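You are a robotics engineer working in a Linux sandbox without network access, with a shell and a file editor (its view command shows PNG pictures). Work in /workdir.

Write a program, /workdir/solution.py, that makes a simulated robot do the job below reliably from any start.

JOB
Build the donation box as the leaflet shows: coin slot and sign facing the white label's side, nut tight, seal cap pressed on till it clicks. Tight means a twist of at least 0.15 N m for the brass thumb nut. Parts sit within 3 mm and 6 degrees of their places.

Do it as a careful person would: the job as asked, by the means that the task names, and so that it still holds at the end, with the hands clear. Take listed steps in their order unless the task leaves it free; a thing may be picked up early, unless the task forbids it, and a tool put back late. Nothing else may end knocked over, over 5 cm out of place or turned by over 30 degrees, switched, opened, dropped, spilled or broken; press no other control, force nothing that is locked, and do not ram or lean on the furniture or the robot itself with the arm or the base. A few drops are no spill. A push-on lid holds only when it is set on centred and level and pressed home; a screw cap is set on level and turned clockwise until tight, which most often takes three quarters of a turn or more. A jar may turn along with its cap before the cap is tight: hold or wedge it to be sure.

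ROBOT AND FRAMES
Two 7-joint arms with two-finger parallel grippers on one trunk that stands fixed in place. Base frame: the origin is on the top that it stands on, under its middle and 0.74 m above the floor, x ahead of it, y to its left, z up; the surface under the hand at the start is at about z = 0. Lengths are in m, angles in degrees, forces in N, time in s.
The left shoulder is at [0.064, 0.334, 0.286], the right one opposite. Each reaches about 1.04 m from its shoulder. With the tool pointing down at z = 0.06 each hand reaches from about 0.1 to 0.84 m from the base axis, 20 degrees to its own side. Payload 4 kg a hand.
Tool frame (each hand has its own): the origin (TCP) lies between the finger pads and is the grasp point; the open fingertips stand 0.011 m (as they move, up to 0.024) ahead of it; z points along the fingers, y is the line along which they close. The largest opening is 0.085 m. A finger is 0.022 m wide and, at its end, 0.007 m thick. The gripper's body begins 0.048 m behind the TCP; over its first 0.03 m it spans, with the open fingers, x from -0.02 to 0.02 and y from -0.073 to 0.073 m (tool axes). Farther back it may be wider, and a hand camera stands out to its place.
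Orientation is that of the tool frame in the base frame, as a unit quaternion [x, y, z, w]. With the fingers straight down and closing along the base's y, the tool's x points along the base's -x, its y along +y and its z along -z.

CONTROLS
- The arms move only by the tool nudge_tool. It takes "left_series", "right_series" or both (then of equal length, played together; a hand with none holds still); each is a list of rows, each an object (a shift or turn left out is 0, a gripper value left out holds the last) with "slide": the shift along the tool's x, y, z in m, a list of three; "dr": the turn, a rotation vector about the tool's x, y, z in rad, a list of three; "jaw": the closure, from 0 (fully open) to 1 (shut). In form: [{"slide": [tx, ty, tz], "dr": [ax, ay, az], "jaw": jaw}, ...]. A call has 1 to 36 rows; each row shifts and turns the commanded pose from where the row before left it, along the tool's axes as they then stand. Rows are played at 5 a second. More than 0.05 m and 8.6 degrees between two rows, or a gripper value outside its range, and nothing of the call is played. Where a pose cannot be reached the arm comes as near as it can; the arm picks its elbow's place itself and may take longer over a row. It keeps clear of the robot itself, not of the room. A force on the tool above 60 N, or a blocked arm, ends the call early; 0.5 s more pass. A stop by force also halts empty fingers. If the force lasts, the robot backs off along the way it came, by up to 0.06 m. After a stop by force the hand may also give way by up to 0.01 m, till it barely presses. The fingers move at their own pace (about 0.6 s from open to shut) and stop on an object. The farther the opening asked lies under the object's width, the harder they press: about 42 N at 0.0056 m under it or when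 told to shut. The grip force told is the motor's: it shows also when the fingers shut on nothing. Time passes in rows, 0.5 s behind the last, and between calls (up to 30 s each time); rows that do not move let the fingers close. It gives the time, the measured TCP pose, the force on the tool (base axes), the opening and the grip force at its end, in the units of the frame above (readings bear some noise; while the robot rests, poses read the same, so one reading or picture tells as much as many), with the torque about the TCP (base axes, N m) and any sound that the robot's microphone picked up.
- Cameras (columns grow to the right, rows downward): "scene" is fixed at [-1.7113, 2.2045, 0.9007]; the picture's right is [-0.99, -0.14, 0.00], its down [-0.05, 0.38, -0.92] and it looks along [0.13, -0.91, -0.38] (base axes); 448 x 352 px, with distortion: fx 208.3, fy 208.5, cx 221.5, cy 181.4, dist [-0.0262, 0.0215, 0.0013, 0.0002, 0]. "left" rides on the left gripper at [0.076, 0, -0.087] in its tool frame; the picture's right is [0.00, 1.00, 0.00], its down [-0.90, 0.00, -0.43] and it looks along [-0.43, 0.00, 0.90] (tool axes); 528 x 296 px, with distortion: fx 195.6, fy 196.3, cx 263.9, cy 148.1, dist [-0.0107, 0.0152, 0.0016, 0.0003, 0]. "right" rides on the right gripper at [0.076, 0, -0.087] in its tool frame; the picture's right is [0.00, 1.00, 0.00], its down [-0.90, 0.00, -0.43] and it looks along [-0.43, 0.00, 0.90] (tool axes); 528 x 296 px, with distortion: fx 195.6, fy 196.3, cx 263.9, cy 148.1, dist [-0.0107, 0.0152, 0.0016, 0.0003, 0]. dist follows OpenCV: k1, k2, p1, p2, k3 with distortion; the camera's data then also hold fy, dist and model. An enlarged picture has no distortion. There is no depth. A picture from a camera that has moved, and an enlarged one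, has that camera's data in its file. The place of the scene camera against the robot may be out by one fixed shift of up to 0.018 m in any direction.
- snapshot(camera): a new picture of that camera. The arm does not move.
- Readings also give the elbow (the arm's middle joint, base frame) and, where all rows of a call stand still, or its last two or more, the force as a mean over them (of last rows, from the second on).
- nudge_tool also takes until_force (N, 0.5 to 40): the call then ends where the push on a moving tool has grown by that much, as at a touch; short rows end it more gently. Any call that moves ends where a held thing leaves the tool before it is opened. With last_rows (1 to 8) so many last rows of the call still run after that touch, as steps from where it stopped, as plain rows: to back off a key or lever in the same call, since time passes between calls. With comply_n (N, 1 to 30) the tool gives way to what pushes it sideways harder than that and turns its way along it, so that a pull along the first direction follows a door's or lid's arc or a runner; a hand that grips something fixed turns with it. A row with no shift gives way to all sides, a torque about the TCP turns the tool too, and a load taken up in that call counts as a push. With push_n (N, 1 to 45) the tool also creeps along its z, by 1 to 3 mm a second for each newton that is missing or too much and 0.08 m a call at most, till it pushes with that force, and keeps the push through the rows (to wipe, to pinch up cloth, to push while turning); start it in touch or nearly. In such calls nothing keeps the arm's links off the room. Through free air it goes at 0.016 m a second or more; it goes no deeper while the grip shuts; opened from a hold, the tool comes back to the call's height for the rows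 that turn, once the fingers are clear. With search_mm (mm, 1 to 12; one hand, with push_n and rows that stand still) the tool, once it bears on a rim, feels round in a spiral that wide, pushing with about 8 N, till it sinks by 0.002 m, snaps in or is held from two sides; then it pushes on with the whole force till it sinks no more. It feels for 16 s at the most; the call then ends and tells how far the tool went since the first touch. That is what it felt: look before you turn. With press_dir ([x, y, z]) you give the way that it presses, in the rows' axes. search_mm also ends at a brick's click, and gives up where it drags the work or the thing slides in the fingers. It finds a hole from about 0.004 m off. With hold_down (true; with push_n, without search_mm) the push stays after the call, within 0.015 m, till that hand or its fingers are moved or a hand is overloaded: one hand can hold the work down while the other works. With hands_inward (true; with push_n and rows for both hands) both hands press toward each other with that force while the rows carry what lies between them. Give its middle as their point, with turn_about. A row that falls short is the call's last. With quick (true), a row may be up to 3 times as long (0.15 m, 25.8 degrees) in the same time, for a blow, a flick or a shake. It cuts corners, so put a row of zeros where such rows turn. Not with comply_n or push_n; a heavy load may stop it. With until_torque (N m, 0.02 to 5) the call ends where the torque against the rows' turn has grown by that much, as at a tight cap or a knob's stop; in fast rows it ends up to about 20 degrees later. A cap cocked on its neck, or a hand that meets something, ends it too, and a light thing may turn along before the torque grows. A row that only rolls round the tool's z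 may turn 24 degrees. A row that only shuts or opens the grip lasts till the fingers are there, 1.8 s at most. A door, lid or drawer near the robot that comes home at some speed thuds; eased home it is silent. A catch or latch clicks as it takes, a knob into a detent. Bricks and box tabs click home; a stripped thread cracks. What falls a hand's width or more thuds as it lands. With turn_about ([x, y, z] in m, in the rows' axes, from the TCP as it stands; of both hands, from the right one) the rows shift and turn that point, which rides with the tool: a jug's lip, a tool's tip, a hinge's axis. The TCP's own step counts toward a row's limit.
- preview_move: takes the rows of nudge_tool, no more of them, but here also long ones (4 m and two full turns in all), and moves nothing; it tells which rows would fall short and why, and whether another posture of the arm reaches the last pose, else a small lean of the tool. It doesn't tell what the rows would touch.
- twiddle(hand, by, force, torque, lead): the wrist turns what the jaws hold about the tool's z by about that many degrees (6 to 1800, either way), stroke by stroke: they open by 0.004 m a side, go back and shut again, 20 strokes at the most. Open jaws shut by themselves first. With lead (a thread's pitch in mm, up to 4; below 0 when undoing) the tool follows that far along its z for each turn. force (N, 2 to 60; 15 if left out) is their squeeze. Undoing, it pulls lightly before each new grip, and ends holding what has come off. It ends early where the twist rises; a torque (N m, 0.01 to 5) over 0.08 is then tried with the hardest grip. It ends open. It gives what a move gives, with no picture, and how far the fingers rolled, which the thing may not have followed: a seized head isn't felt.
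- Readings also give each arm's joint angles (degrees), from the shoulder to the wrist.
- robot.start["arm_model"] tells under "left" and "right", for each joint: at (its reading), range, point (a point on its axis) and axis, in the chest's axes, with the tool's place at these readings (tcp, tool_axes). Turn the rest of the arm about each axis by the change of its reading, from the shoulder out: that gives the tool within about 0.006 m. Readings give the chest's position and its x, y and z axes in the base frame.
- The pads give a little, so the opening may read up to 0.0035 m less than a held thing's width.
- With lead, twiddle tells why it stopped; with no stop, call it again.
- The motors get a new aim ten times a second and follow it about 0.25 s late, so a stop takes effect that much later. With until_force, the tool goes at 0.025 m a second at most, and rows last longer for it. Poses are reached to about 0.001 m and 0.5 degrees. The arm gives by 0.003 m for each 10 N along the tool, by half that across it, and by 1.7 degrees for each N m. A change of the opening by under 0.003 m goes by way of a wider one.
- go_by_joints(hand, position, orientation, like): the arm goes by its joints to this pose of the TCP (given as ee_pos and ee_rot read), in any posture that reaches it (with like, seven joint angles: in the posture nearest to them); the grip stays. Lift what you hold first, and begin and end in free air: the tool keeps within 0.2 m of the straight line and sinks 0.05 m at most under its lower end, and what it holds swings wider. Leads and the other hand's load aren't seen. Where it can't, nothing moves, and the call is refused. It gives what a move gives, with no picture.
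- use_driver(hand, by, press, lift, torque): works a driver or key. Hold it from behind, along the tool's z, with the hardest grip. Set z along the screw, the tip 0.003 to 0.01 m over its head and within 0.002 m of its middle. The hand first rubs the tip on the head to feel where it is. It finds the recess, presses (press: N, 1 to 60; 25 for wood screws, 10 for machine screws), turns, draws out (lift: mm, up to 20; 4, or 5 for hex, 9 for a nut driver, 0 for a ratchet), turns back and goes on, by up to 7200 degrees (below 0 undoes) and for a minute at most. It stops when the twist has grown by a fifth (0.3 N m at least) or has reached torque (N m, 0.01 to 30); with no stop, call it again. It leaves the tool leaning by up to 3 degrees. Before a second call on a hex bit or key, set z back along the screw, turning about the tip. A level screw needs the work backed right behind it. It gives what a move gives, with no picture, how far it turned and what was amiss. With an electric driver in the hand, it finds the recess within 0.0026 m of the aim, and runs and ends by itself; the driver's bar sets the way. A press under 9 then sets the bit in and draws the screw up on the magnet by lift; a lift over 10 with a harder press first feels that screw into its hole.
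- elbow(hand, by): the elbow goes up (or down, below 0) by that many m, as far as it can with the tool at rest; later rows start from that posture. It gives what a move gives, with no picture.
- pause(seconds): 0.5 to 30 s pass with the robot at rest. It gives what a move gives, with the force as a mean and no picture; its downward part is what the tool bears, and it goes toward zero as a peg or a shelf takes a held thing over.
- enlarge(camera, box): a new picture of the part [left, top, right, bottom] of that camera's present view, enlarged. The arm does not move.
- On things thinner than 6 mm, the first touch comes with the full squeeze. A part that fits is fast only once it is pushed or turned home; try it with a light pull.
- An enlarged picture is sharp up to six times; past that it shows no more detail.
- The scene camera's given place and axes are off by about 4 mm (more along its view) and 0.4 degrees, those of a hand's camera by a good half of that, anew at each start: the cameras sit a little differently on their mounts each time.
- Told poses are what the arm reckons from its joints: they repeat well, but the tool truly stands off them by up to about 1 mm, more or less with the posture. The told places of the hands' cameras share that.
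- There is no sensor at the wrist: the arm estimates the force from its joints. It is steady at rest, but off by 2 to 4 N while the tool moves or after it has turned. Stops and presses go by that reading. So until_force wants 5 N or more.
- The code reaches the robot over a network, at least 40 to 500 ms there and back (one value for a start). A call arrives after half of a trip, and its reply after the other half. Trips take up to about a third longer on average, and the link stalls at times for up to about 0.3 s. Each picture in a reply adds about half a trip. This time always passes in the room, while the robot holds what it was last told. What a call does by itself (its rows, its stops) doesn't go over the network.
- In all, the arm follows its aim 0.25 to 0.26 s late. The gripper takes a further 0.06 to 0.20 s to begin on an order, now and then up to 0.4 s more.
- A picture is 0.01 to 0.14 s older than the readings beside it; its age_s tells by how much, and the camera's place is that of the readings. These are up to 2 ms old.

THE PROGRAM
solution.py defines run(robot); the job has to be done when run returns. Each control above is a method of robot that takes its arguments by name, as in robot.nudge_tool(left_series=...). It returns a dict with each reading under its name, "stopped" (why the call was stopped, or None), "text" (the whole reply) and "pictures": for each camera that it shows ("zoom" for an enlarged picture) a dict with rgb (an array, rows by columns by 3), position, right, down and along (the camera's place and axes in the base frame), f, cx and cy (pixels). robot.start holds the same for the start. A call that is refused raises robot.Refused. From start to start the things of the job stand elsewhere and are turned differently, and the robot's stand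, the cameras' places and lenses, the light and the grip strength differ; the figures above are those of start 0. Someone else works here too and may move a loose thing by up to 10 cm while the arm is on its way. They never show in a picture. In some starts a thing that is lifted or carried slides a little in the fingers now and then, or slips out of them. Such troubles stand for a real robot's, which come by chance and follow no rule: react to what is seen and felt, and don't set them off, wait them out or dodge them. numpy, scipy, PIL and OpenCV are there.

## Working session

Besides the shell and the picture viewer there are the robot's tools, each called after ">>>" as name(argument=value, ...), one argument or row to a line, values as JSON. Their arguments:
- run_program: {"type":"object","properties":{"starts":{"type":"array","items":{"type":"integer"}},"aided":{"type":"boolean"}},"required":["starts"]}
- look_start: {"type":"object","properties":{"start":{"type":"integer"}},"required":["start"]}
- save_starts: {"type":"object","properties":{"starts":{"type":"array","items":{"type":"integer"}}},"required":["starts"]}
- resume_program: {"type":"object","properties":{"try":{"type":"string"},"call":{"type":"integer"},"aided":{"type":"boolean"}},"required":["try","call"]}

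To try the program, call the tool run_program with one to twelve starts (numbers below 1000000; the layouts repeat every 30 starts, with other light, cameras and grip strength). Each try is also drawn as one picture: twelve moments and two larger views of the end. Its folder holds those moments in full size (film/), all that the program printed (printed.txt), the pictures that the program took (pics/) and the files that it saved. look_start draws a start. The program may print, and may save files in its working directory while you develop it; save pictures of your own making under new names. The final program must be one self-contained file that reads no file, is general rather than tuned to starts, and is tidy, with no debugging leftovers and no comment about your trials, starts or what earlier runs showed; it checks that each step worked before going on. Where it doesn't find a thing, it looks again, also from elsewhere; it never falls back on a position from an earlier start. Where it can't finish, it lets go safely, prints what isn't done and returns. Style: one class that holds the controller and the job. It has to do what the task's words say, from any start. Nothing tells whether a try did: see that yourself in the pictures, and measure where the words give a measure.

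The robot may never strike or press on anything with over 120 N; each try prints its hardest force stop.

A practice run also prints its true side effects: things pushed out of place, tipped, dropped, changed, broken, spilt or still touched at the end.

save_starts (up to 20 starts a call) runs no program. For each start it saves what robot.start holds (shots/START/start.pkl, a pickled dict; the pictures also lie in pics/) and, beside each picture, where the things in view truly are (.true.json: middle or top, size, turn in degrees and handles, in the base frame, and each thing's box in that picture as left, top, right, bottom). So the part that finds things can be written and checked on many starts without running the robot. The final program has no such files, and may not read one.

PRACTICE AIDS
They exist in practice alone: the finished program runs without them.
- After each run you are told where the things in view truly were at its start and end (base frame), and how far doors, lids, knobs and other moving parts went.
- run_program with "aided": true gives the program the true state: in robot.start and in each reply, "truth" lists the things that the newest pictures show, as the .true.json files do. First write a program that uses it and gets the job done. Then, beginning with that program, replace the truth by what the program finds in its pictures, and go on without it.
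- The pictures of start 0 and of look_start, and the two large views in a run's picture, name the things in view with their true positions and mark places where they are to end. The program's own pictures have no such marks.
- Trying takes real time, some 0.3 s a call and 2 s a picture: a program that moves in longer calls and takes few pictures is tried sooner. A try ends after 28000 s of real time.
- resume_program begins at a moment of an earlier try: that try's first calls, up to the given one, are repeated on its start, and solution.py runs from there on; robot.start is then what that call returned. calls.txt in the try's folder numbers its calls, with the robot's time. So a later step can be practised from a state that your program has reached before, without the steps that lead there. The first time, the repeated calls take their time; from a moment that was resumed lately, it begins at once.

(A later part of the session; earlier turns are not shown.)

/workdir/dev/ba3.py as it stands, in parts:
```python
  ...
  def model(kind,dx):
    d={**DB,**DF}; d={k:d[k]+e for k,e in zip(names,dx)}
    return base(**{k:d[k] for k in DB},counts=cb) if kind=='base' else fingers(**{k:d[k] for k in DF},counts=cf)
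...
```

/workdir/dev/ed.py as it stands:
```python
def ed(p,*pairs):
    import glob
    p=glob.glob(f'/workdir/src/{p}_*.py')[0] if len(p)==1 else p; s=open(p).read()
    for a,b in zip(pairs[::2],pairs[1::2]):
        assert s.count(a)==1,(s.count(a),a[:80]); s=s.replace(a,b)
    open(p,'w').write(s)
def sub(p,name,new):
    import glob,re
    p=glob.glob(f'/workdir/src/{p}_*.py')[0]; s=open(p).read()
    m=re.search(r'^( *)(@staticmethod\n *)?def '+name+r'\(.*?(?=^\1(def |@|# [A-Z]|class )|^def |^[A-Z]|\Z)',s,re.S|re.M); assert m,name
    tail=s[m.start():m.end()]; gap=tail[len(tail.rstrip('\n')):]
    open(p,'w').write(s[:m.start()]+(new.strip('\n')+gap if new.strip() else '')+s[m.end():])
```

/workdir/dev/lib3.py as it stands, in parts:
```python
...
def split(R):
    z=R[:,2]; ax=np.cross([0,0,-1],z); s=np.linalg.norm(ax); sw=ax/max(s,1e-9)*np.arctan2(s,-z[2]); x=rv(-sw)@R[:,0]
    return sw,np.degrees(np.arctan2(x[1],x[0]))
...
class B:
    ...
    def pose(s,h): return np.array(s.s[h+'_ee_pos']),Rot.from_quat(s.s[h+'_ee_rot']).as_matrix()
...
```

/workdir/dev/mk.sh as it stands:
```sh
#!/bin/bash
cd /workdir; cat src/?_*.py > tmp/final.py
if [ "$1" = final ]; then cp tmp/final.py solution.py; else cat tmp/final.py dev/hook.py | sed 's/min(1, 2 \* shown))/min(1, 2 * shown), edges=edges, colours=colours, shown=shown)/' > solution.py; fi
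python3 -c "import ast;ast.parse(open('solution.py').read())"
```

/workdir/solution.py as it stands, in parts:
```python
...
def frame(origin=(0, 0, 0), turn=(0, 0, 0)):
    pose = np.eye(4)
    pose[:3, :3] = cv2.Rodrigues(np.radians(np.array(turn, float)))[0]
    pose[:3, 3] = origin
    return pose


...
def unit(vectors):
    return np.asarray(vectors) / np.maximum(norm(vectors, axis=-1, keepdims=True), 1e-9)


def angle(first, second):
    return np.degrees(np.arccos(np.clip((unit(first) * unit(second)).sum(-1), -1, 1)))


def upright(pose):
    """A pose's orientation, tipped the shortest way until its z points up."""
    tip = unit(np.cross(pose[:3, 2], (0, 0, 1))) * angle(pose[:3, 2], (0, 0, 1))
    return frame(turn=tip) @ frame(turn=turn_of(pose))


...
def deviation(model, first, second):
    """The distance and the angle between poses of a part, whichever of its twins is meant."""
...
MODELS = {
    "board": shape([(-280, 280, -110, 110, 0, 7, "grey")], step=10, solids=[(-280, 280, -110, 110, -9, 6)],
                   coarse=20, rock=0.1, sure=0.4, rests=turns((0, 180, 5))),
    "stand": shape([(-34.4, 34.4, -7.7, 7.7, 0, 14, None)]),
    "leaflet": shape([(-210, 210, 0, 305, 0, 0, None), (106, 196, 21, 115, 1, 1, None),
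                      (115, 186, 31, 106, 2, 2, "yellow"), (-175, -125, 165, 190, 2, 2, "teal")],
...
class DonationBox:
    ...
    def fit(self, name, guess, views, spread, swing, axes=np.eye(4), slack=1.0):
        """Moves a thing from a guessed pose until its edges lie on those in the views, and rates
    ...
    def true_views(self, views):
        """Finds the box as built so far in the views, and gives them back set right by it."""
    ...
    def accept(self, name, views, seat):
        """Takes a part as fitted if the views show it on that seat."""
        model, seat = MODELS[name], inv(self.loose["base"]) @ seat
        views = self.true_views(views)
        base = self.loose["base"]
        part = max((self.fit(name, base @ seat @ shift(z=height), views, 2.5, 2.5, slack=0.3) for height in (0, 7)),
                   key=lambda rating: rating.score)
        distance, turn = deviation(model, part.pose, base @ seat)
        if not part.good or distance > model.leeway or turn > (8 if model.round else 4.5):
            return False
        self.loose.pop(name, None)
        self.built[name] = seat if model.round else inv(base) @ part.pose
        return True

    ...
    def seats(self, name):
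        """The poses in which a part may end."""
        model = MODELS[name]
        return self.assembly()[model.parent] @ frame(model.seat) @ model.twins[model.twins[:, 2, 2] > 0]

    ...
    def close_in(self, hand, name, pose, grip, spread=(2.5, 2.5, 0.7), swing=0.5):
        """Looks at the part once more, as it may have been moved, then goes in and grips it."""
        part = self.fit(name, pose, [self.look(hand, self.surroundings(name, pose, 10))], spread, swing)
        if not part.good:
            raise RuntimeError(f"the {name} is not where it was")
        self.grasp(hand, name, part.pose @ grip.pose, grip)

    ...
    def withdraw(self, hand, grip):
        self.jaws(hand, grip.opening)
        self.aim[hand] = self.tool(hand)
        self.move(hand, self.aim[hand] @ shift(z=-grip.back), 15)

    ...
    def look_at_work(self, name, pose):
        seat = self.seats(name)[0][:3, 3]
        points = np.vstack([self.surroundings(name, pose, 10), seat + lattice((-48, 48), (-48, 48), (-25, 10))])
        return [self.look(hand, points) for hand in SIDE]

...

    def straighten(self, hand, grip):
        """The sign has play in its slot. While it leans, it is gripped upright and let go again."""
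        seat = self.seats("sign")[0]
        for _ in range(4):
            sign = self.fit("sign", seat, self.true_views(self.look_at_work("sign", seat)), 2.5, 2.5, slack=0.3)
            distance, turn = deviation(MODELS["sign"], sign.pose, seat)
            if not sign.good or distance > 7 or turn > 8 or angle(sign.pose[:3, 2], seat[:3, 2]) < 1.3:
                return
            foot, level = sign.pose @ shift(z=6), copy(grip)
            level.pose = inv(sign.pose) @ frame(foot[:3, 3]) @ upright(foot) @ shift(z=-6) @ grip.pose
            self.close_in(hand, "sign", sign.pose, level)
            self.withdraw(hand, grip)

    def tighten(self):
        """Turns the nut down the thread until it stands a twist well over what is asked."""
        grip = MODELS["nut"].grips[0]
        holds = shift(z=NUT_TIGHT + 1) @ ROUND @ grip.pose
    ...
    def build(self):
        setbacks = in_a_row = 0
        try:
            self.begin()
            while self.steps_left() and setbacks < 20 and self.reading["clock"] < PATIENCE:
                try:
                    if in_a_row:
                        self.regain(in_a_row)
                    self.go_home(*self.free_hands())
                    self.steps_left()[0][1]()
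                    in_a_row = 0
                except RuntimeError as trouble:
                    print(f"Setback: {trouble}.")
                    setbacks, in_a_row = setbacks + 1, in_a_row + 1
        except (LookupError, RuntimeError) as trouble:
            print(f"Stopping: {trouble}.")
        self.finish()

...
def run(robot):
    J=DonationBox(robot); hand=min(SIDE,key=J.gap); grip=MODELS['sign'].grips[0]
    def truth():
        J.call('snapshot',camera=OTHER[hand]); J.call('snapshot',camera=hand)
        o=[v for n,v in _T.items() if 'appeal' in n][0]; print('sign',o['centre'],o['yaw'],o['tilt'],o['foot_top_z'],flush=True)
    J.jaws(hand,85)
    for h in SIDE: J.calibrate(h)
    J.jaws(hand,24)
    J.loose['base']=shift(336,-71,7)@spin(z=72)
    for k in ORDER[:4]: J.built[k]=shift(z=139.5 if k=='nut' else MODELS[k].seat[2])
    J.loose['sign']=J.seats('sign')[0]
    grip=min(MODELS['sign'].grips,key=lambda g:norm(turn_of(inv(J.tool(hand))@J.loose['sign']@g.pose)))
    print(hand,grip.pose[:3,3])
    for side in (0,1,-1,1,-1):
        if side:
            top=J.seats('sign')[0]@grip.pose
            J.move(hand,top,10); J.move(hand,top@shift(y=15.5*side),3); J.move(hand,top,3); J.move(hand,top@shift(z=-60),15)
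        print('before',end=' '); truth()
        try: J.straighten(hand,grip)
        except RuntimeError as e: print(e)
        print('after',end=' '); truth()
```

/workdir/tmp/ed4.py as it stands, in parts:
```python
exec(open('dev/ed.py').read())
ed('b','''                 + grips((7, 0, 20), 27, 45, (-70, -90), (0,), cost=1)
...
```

```bash
cd /workdir; grep -v "preview\|go_by" runs/034_start54/log.txt | sed 's/ j \[[^]]*\]//' | cut -c8-150 | sed -n 8,75p
```

```text
#8    > close_in right sign
#9     rate sign e0.74 c0.70 m0.00 s0.9 =1.09 at[303.0, -60.0, 194.0] t4.0 ERR[1.5, 0.1, -0.6] y-0.7 t1.0
#10    . nudge r 2  [304.7, -61.5, 293.1] F [-0.0, -0.0, -0.0]
#11    . nudge r 1  [304.5, -61.4, 293.3] F [0.0, -1.0, -0.0]
#12    . nudge r 5 {'until_force': 8} [305.5, -61.0, 242.8] F [0.0, 2.0, 1.0]
#13    . jaw r 2.9 29.1
#14    . jaw r 24.0 0.0
#15    . nudge r 5  [304.5, -61.1, 302.7] F [-0.0, 2.0, 0.0]
#16   nut [([0.336, -0.071, 0.096], 72.0), ([0.336, -0.071, 0.16], -116.0)] M -0.16
#18   rate base+case+lid+nut+cap e0.66 c0.97 m0.44 s0.8 =1.28 at[337.0, -71.0, 97.0] t0.0 ERR[0.8, 0.2, 0.7] y0.3 t0.0
#18   rate sign e0.84 c0.89 m0.35 s1.8 =1.39 at[305.0, -61.0, 195.0] t0.1 ERR[1.4, 0.2, -0.4] y-0.4 t0.1
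#21  . nudge r 6  [306.7, -61.3, 242.9] F [1.0, 2.0, -0.0]
#22  . nudge r 6  [321.1, -66.2, 243.3] F [1.0, 3.0, 1.0]
#23  . nudge r 6  [306.3, -60.4, 243.1] F [1.0, 1.0, -1.0]
#24  . nudge r 5  [306.2, -61.0, 303.3] F [2.0, 3.0, -1.0]
#26  > straighten right
#28   rate base+case+lid+nut+cap e0.65 c0.92 m0.45 s0.8 =1.24 at[337.0, -71.0, 97.0] t0.0 ERR[1.0, -0.1, 0.7] y0.4 t0.0
#28   rate sign e0.76 c0.87 m0.34 s1.8 =1.29 at[308.0, -62.0, 195.0] t4.4 ERR[1.1, -0.8, -0.4] y-0.4 t0.4
#28   > close_in right sign
#29    rate sign e0.78 c0.70 m0.00 s0.9 =1.13 at[308.0, -61.0, 194.0] t5.2 ERR[0.9, -0.4, -0.9] y-0.3 t1.2
#30    . nudge r 2  [306.5, -62.0, 292.5] F [0.0, 1.0, 1.0]
#31    . nudge r 1  [305.2, -61.5, 292.2] F [1.0, 1.0, 1.0]
#32    . nudge r 6 {'until_force': 8} [304.7, -61.0, 242.8] F [-0.0, 1.0, -0.0]
#33    . jaw r 2.9 28.2
#34    . jaw r 24.0 0.2
#35    . nudge r 5  [304.9, -62.0, 303.6] F [-0.0, 1.0, -2.0]
#36   nut [([0.336, -0.071, 0.096], 72.0), ([0.336, -0.071, 0.16], -116.0)] M -0.28
#38   rate base+case+lid+nut+cap e0.66 c0.92 m0.44 s0.8 =1.25 at[337.0, -71.0, 97.0] t0.0 ERR[0.7, -0.2, 0.7] y0.3 t0.0
#38   rate sign e0.75 c0.88 m0.34 s1.8 =1.29 at[308.0, -62.0, 195.0] t4.4 ERR[0.9, -0.9, -0.3] y-0.4 t0.4
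#38   > close_in right sign
#39    rate sign e0.79 c0.70 m0.00 s0.9 =1.14 at[308.0, -62.0, 194.0] t5.2 ERR[0.6, -0.8, -1.0] y-0.3 t1.2
#40    . nudge r 2  [305.5, -62.4, 292.0] F [0.0, 1.0, -1.0]
#41    . nudge r 5 {'until_force': 8} [304.7, -61.8, 242.0] F [1.0, -2.0, 1.0]
#42    . jaw r 2.9 28.5
#43    . jaw r 24.0 0.0
#44    . nudge r 5  [305.4, -62.2, 302.9] F [-1.0, -1.0, 0.0]
#45   nut [([0.336, -0.071, 0.096], 72.0), ([0.336, -0.071, 0.16], -116.0)] M -0.09
#47   rate base+case+lid+nut+cap e0.65 c0.93 m0.44 s0.8 =1.25 at[337.0, -71.0, 97.0] t0.0 ERR[0.7, -0.1, 0.7] y0.3 t0.0
#47   rate sign e0.76 c0.87 m0.34 s1.8 =1.30 at[308.0, -62.0, 195.0] t4.4 ERR[0.8, -0.8, -0.4] y-0.4 t0.4
#47   > close_in right sign
#48    rate sign e0.78 c0.70 m0.00 s0.9 =1.13 at[308.0, -62.0, 194.0] t5.1 ERR[0.6, -1.0, -1.1] y-0.3 t1.1
#49    . nudge r 2  [305.3, -62.3, 292.1] F [-0.0, -0.0, 2.0]
#50    . nudge r 6 {'until_force': 8} [305.0, -61.5, 242.3] F [1.0, -0.0, -1.0]
#51    . jaw r 2.9 29.0
#52    . jaw r 24.0 0.1
#53    . nudge r 5  [305.3, -62.0, 302.9] F [-1.0, -1.0, -2.0]
#54   nut [([0.336, -0.071, 0.096], 72.0), ([0.336, -0.071, 0.16], -116.0)] M -0.18
#56   rate base+case+lid+nut+cap e0.65 c0.93 m0.44 s0.8 =1.25 at[337.0, -71.0, 97.0] t0.0 ERR[0.8, -0.1, 0.7] y0.3 t0.0
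#56   rate sign e0.76 c0.87 m0.34 s1.8 =1.30 at[308.0, -62.0, 195.0] t4.6 ERR[0.9, -0.8, -0.4] y-0.3 t0.6
#56   > close_in right sign
#57    rate sign e0.81 c0.70 m0.00 s0.9 =1.16 at[308.0, -62.0, 194.0] t5.1 ERR[0.7, -0.7, -1.0] y-0.3 t1.1
#58    . nudge r 1  [305.4, -61.7, 292.6] F [-0.0, -1.0, -0.0]
#59    . nudge r 1  [304.0, -62.4, 292.9] F [-0.0, -2.0, -1.0]
#60    . nudge r 1  [305.5, -62.9, 292.7] F [-0.0, -1.0, -1.0]
#61    . nudge r 6 {'until_force': 8} [304.7, -61.2, 242.2] F [2.0, 0.0, 0.0]
#62    . jaw r 2.9 28.6
#63    . jaw r 24.0 0.0
#64    . nudge r 4  [304.8, -61.9, 302.8] F [1.0, 1.0, -1.0]
#65   nut [([0.336, -0.071, 0.096], 72.0), ([0.336, -0.071, 0.16], -116.0)] M -0.1
#68  . nudge r 6  [306.3, -61.5, 242.2] F [0.0, -0.0, 1.0]
#69  . nudge r 6  [291.8, -56.0, 242.5] F [1.0, -0.0, -1.0]
#70  . nudge r 6  [306.9, -61.8, 242.5] F [-0.0, -0.0, -0.0]
#71  . nudge r 4  [306.4, -61.0, 303.0] F [0.0, 0.0, -0.0]
#73  > straighten right
#75   rate base+case+lid+nut+cap e0.63 c0.92 m0.45 s0.8 =1.22 at[337.0, -71.0, 97.0] t0.0 ERR[0.7, -0.0, 0.7] y0.1 t0.0
#75   rate sign e0.74 c0.87 m0.35 s1.8 =1.28 at[303.0, -60.0, 195.0] t3.6 ERR[1.2, 0.0, -0.5] y-0.5 t0.6
#75   > close_in right sign
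#76    rate sign e0.72 c0.70 m0.00 s0.9 =1.07 at[303.0, -60.0, 194.0] t4.1 ERR[1.4, 0.0, -0.6] y-0.6 t1.1
```

```bash
cd /workdir; sed -n '/^def run(robot):$/,$p' solution.py | awk '/J=DonationBox/{f=1} f' > tmp/testrun.txt; python3 - <<'E'
exec(open('dev/ed.py').read())
sub('f','straighten','''
    def straighten(self, hand, grip):
        """The sign has play in its slot. While it leans, it is gripped upright and let go again,
        each time a little farther against the lean."""
        seat, against = self.seats("sign")[0], np.zeros(3)
        for _ in range(5):
            sign = self.fit("sign", seat, self.true_views(self.look_at_work("sign", seat)), 2.5, 2.5, slack=0.3)
            distance, turn = deviation(MODELS["sign"], sign.pose, seat)
            if not sign.good or distance > 7 or turn > 8 or angle(sign.pose[:3, 2], seat[:3, 2]) < 1.3:
                return
            against -= 0.6 * unit(sign.pose[:3, 2] - seat[:3, 2])
            level = copy(grip)
            level.pose = inv(sign.pose) @ frame(sign.pose[:3, 3] + against) @ upright(sign.pose) @ grip.pose
            self.close_in(hand, "sign", sign.pose, level)
            self.withdraw(hand, grip)
''')
E
dev/mk.sh; (echo; echo "def run(robot):"; sed 's/(0,1,-1,1,-1)/(0,1,-1,1)/' tmp/testrun.txt) >> solution.py; python3 -c "import ast;ast.parse(open('solution.py').read())"
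```

```text
(no output)
```

>>> resume_program(
  try="033_start54",
  call=389,
  aided=true,
)

```text
start 54: the program ran to its end; ended at 947 s after 107 calls; force stops 0; side effects: none; picture: runs/035_start54/film.png
truly, at the start (base frame, m): donation box base middle [0.177, -0.065, 0.093], turned 73.0 degrees; clear coin case middle [0.355, 0.092, 0.062], turned -84.0 degrees; coin slot lid middle [0.273, -0.262, 0.02], turned -29.0 degrees; appeal sign middle [0.385, -0.24, 0.055], turned -90.0 degrees; brass thumb nut middle [0.245, 0.06, 0.02], turned -101.0 degrees; red seal cap middle [0.203, 0.133, 0.009], turned -82.0 degrees; donation box leaflet middle [0.599, 0.177, 0.133], turned -88.0 degrees; grey work board middle [0.335, -0.04, 0.011], turned -90.0 degrees
truly, at the end (base frame, m): donation box base middle [0.336, -0.071, 0.096], turned 72.0 degrees; clear coin case middle [0.336, -0.071, 0.086], turned 163.0 degrees; coin slot lid middle [0.336, -0.07, 0.147], turned 73.0 degrees; appeal sign middle [0.304, -0.06, 0.195], turned 73.0 degrees; brass thumb nut middle [0.336, -0.071, 0.16], turned -116.0 degrees; red seal cap middle [0.336, -0.071, 0.184], turned 56.0 degrees; grey work board middle [0.335, -0.04, 0.011], turned -90.0 degrees; donation box leaflet middle [0.599, 0.177, 0.133], turned -88.0 degrees
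right [0.00000000e+00 2.98157452e-15 9.63464035e+01]
before sign [0.302, -0.06, 0.195] 73.0 3 [0.147, 0.243]
after sign [0.305, -0.061, 0.195] 73.0 0 [0.147, 0.243]
before sign [0.307, -0.061, 0.195] 73.0 4 [0.147, 0.243]
after sign [0.304, -0.06, 0.195] 73.0 0 [0.147, 0.243]
before sign [0.302, -0.06, 0.195] 73.0 4 [0.147, 0.243]
after sign [0.305, -0.06, 0.195] 73.0 0 [0.147, 0.243]
before sign [0.307, -0.061, 0.195] 73.0 4 [0.147, 0.243]
after sign [0.304, -0.06, 0.195] 73.0 0 [0.147, 0.243]
```

```bash
cd /workdir; python3 - <<'E'
exec(open('dev/ed.py').read())
ed('e','if not part.good or distance > model.leeway or turn > (8 if model.round else 4.5):','if not part.good or part.marks < -0.2 or distance > model.leeway or turn > (8 if model.round else 4.5):')
ed('f','''                except RuntimeError as trouble:
                    print(f"Setback''','''                except (RuntimeError, ValueError) as trouble:
                    print(f"Setback''','except (LookupError, RuntimeError) as trouble:','except (LookupError, RuntimeError, ValueError) as trouble:')
E
grep -h -A4 "> accept" runs/03[0-2]*/log.txt | grep "rate \(lid\|sign\) " | grep -o " m[-0-9.]* " | sort | uniq -c | sort -k2 | head -5
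dev/mk.sh final; cp solution.py tmp/final_v2.py; grep -n -i "open(\|pickle\|truth\|trial\|debug\|print(" solution.py; awk 'length>118' solution.py | wc -l; python3 -c "import solution"; rm -rf __pycache__
```

```text
      4  m0.00 
      2  m0.25 
      2  m0.34 
      4  m0.36 
      4  m0.37 
1542:                    print(f"Setback: {trouble}.")
1545:            print(f"Stopping: {trouble}.")
1554:                print(f"While clearing the hands: {trouble}.")
1556:        print("Not done: " + "; ".join(left) + "." if left else "The donation box is built.")
0
```

>>> run_program(
  starts=[30,31,32,35,38,42,59],
)

```text
start 30: the program ran to its end; ended at 837 s after 354 calls; force stops 0; side effects: none; picture: runs/036_start30/film.png
truly, at the start (base frame, m): donation box base middle [0.175, -0.09, 0.093], turned 24.0 degrees; clear coin case middle [0.355, 0.042, 0.062], turned -84.0 degrees; coin slot lid middle [0.46, -0.32, 0.018], turned -31.0 degrees; appeal sign middle [0.385, -0.29, 0.055], turned -90.0 degrees; donation box leaflet middle [0.592, 0.17, 0.133], turned -82.0 degrees; grey work board middle [0.335, -0.09, 0.011], turned -90.0 degrees; book middle [0.901, -0.473, 0.126], turned -87.0 degrees; book middle [0.896, -0.472, 0.102], turned -92.0 degrees; book middle [0.901, -0.474, 0.075], turned -90.0 degrees
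truly, at the end (base frame, m): donation box base middle [0.336, -0.134, 0.096], turned 23.0 degrees; clear coin case middle [0.336, -0.133, 0.086], turned -156.0 degrees; coin slot lid middle [0.336, -0.133, 0.147], turned 24.0 degrees; appeal sign middle [0.323, -0.103, 0.195], turned 24.0 degrees; brass thumb nut middle [0.336, -0.134, 0.16], turned 56.0 degrees; red seal cap middle [0.336, -0.134, 0.184], turned 20.0 degrees
Setback: the lid does not sit on its seat.
The donation box is built.

start 31: the program ran to its end; ended at 830 s after 337 calls; force stops 0; side effects: none; picture: runs/036_start31/film.png
truly, at the start (base frame, m): donation box base middle [0.119, -0.049, 0.093], turned 88.0 degrees; clear coin case middle [0.305, 0.042, 0.062], turned -84.0 degrees; coin slot lid middle [0.243, -0.306, 0.02], turned 100.0 degrees; appeal sign middle [0.335, -0.29, 0.055], turned -90.0 degrees; donation box leaflet middle [0.544, 0.159, 0.133], turned -92.0 degrees; book middle [0.851, -0.473, 0.126], turned -87.0 degrees; book middle [0.846, -0.472, 0.102], turned -92.0 degrees; grey work board middle [0.285, -0.09, 0.011], turned -90.0 degrees; book middle [0.851, -0.474, 0.075], turned -90.0 degrees; candlestick middle [0.86, -0.3, 0.138], turned 180.0 degrees; sponge middle [0.76, -0.15, 0.076]
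truly, at the end (base frame, m): donation box base middle [0.315, -0.122, 0.096], turned 90.0 degrees; clear coin case middle [0.316, -0.122, 0.086], turned -90.0 degrees; coin slot lid middle [0.316, -0.123, 0.147], turned 90.0 degrees; appeal sign middle [0.283, -0.123, 0.195], turned 90.0 degrees; brass thumb nut middle [0.315, -0.122, 0.16], turned -38.0 degrees; red seal cap middle [0.315, -0.122, 0.184], turned 18.0 degrees
The donation box is built.

start 32: the program ran to its end; ended at 838 s after 398 calls; force stops 0; side effects: none; picture: runs/036_start32/film.png
truly, at the start (base frame, m): donation box base middle [0.41, 0.05, 0.096], turned 180.0 degrees; clear coin case middle [0.615, 0.176, 0.059], turned 35.0 degrees; coin slot lid middle [0.471, 0.183, 0.013], turned 2.0 degrees; appeal sign middle [0.21, -0.035, 0.055], turned 180.0 degrees; brass thumb nut middle [0.362, 0.141, 0.013], turned -78.0 degrees; red seal cap middle [0.645, 0.005, 0.016], turned 90.0 degrees; grey work board middle [0.41, 0.015, 0.011], turned 180.0 degrees; donation box leaflet middle [0.694, -0.266, 0.133], turned -176.0 degrees
truly, at the end (base frame, m): donation box base middle [0.41, 0.05, 0.096], turned 180.0 degrees; clear coin case middle [0.41, 0.05, 0.086], turned 0.0 degrees; coin slot lid middle [0.411, 0.05, 0.147], turned 180.0 degrees; appeal sign middle [0.41, 0.017, 0.195], turned 180.0 degrees; brass thumb nut middle [0.41, 0.05, 0.16], turned -81.0 degrees; red seal cap middle [0.41, 0.05, 0.184], turned 126.0 degrees; candlestick middle [0.2, -0.56, 0.138], turned 90.0 degrees; battery middle [0.36, -0.538, 0.085], turned 157.0 degrees; battery middle [0.36, -0.574, 0.085], turned 121.0 degrees; sponge middle [0.35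, -0.46, 0.076]; battery middle [0.4, -0.538, 0.085], turned 133.0 degrees; battery middle [0.4, -0.574, 0.085], turned 124.0 degrees; battery middle [0.36, -0.61, 0.085], turned 109.0 degrees; battery middle [0.4, -0.61, 0.085], turned 147.0 degrees; china owl middle [0.17, -0.69, 0.114], turned 90.0 degrees; battery tester contact slider middle [0.363, -0.725, 0.097], slid to -0.0 (shut 0.0, open 0.013)
truly, parts that move: battery tester contact slider slides from 0 (shut) to 13 (open) mm: -0 at the start, -0 to -0 on the way, -0 at the end
Setback: the sign does not sit on its seat.
The donation box is built.

start 35: the program ran to its end; ended at 884 s after 339 calls; force stops 0; side effects: none; picture: runs/036_start35/film.png
truly, at the start (base frame, m): donation box base middle [0.3, -0.04, 0.096], turned -90.0 degrees; clear coin case middle [0.355, 0.092, 0.062], turned -84.0 degrees; coin slot lid middle [0.264, -0.26, 0.02], turned 25.0 degrees; appeal sign middle [0.385, -0.24, 0.055], turned -90.0 degrees; red seal cap middle [0.476, 0.055, 0.009], turned 156.0 degrees; donation box leaflet middle [0.602, 0.195, 0.133], turned -90.0 degrees; grey work board middle [0.335, -0.04, 0.011], turned -90.0 degrees; book middle [0.901, -0.423, 0.126], turned -87.0 degrees; book middle [0.896, -0.422, 0.102], turned -92.0 degrees; book middle [0.901, -0.424, 0.075], turned -90.0 degrees; candlestick middle [0.91, -0.25, 0.138], turned 180.0 degrees; sponge middle [0.81, -0.1, 0.076]
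truly, at the end (base frame, m): donation box base middle [0.3, -0.04, 0.096], turned -90.0 degrees; clear coin case middle [0.3, -0.04, 0.086], turned -90.0 degrees; coin slot lid middle [0.3, -0.041, 0.147], turned -90.0 degrees; appeal sign middle [0.333, -0.04, 0.195], turned -90.0 degrees; brass thumb nut middle [0.3, -0.04, 0.16], turned 79.0 degrees; red seal cap middle [0.3, -0.04, 0.184], turned -125.0 degrees
The donation box is built.

start 38: the program ran to its end; ended at 1300 s after 573 calls; force stops 0; side effects: none; picture: runs/036_start38/film.png
truly, at the start (base frame, m): donation box base middle [0.25, -0.04, 0.096], turned -90.0 degrees; clear coin case middle [0.117, 0.15, 0.055], turned -178.0 degrees; appeal sign middle [0.335, -0.24, 0.055], turned -90.0 degrees; brass thumb nut middle [0.465, -0.099, 0.013], turned 158.0 degrees; donation box leaflet middle [0.573, 0.213, 0.133], turned -91.0 degrees; grey work board middle [0.285, -0.04, 0.011], turned -90.0 degrees; sponge middle [0.76, -0.1, 0.076]; book middle [0.851, -0.423, 0.126], turned -87.0 degrees; candlestick middle [0.86, -0.25, 0.138], turned 180.0 degrees; book middle [0.846, -0.422, 0.102], turned -92.0 degrees
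truly, at the end (base frame, m): donation box base middle [0.318, 0.009, 0.096], turned -91.0 degrees; clear coin case middle [0.317, 0.009, 0.086], turned 179.0 degrees; coin slot lid middle [0.317, 0.009, 0.147], turned -91.0 degrees; appeal sign middle [0.35, 0.008, 0.195], turned -91.0 degrees; brass thumb nut middle [0.318, 0.009, 0.16], turned -157.0 degrees; red seal cap middle [0.318, 0.009, 0.184], turned 75.0 degrees
Setback: the box is not where it was.
Setback: the box is not where it was.
Setback: the sign does not go on to its seat.
Setback: the sign does not sit on its seat.
The donation box is built.

start 42: the program ran to its end; ended at 1057 s after 460 calls; force stops 0; side effects: none; picture: runs/036_start42/film.png
truly, at the start (base frame, m): donation box base middle [0.474, 0.167, 0.093], turned 177.0 degrees; clear coin case middle [0.644, 0.148, 0.06], turned -10.0 degrees; coin slot lid middle [0.26, 0.057, 0.02], turned -164.0 degrees; appeal sign middle [0.31, -0.035, 0.055], turned -180.0 degrees; brass thumb nut middle [0.764, 0.164, 0.013], turned -114.0 degrees; red seal cap middle [0.745, 0.005, 0.016], turned 90.0 degrees; grey work board middle [0.51, 0.015, 0.011], turned -180.0 degrees; donation box leaflet middle [0.653, -0.264, 0.133], turned 179.0 degrees
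truly, at the end (base frame, m): donation box base middle [0.48, -0.03, 0.096], turned 177.0 degrees; clear coin case middle [0.48, -0.03, 0.086], turned -4.0 degrees; coin slot lid middle [0.48, -0.03, 0.147], turned 176.0 degrees; appeal sign middle [0.477, -0.061, 0.195], turned 176.0 degrees; brass thumb nut middle [0.48, -0.03, 0.16], turned 132.0 degrees; red seal cap middle [0.48, -0.03, 0.184], turned 92.0 degrees; candlestick middle [0.3, -0.56, 0.138], turned 90.0 degrees; book middle [0.128, -0.552, 0.126], turned -177.0 degrees; china owl middle [0.27, -0.69, 0.114], turned 90.0 degrees; book middle [0.129, -0.546, 0.102], turned 178.0 degrees; battery middle [0.46, -0.538, 0.085], turned 157.0 degrees; sponge middle [0.45, -0.46, 0.076]; battery middle [0.46, -0.574, 0.085], turned 121.0 degrees; battery middle [0.46, -0.61, 0.085], turned 109.0 degrees; battery middle [0.5, -0.538, 0.085], turned 133.0 degrees; battery middle [0.5, -0.574, 0.085], turned 124.0 degrees
truly, parts that move: battery tester contact slider slides from 0 (shut) to 13 (open) mm: -0 at the start, -0 to -0 on the way, -0 at the end
Setback: the case is not where it was.
Setback: the lid does not sit on its seat.
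Setback: the sign does not sit on its seat.
The donation box is built.

start 59: the program ran to its end; ended at 605 s after 214 calls; force stops 0; side effects: none; picture: runs/036_start59/film.png
truly, at the start (base frame, m): donation box base middle [0.508, -0.181, 0.093], turned -138.0 degrees; clear coin case middle [0.38, -0.316, 0.062], turned 141.0 degrees; coin slot lid middle [0.23, 0.003, 0.02], turned 48.0 degrees; appeal sign middle [0.124, -0.103, 0.055], turned 135.0 degrees; brass thumb nut middle [0.583, -0.31, 0.013], turned 137.0 degrees; red seal cap middle [0.583, -0.443, 0.009], turned -174.0 degrees; donation box leaflet middle [0.339, -0.611, 0.133], turned 131.0 degrees; grey work board middle [0.3, -0.209, 0.011], turned 135.0 degrees
truly, at the end (base frame, m): donation box base middle [0.508, -0.181, 0.093], turned -138.0 degrees; clear coin case middle [0.38, -0.316, 0.062], turned 141.0 degrees; coin slot lid middle [0.23, 0.003, 0.02], turned 48.0 degrees; appeal sign middle [0.124, -0.103, 0.055], turned 135.0 degrees; brass thumb nut middle [0.583, -0.31, 0.013], turned 137.0 degrees; red seal cap middle [0.583, -0.443, 0.009], turned -174.0 degrees; donation box leaflet middle [0.339, -0.611, 0.133], turned 131.0 degrees
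Stopping: the case is nowhere to be seen.
Not done: the case is not fitted; the lid is not fitted; the nut is not fitted; the nut is not tight; the cap is not fitted; the sign is not fitted.
```

```bash
cd /workdir; ls runs/036_start59/pics | grep png | tr '\n' ' '; ls runs/036_start59/pics | grep json | head -2; cat runs/036_start59/pics/$(ls runs/036_start59/pics | grep json | sed -n 8p); python3 - <<'E'
import cv2,glob,numpy as np
fs=sorted(glob.glob('runs/036_start59/pics/*.png')); fs=[f for f in fs if 'scene' not in f]
ims=[]
for f in fs[:20]:
    im=cv2.resize(cv2.imread(f),(480,270)); cv2.putText(im,f.split('/')[-1][:-4],(3,14),0,0.5,(0,255,255),2); ims.append(im)
cv2.imwrite('tmp/m.png',np.vstack([np.hstack(ims[i:i+4]) for i in range(0,20,4)]))
E
```

```text
000_left.png 000_right.png 000_scene.png 007_zoom.png 008_zoom.png 011_left.png 015_left.png 018_left.png 022_left.png 025_left.png 029_left.png 034_right.png 038_right.png 041_right.png 045_right.png 048_right.png 052_right.png 058_left.png 062_left.png 065_left.png 069_left.png 072_left.png 077_right.png 081_right.png 084_right.png 087_right.png 091_right.png 098_zoom.png 101_zoom.png 107_zoom.png 111_zoom.png 115_zoom.png 119_zoom.png 124_zoom.png 127_zoom.png 130_zoom.png 134_zoom.png 137_zoom.png 141_zoom.png 145_zoom.png 151_left.png 154_left.png 158_left.png 161_left.png 164_left.png 167_left.png 171_right.png 175_right.png 178_right.png 181_right.png 184_right.png 187_right.png 192_zoom.png 195_zoom.png 199_zoom.png 205_left.png 208_left.png 211_left.png 214_left.png 217_left.png 221_right.png 225_right.png 228_right.png 231_right.png 234_right.png 239_zoom.png 242_zoom.png 245_zoom.png 000_left.json
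000_right.json
{"position": [0.3812, 0.0767, 0.4671], "right": [1.0, -0.0, -0.0019], "down": [0.0009, -0.9011, 0.4337], "along": [-0.0018, -0.4337, -0.9011], "f": 195.6, "cx": 263.9, "cy": 148.1, "fy": 196.3, "dist": [-0.0107, 0.0152, 0.0016, 0.0003, 0], "model": "radial", "age_s": 0.028}
```

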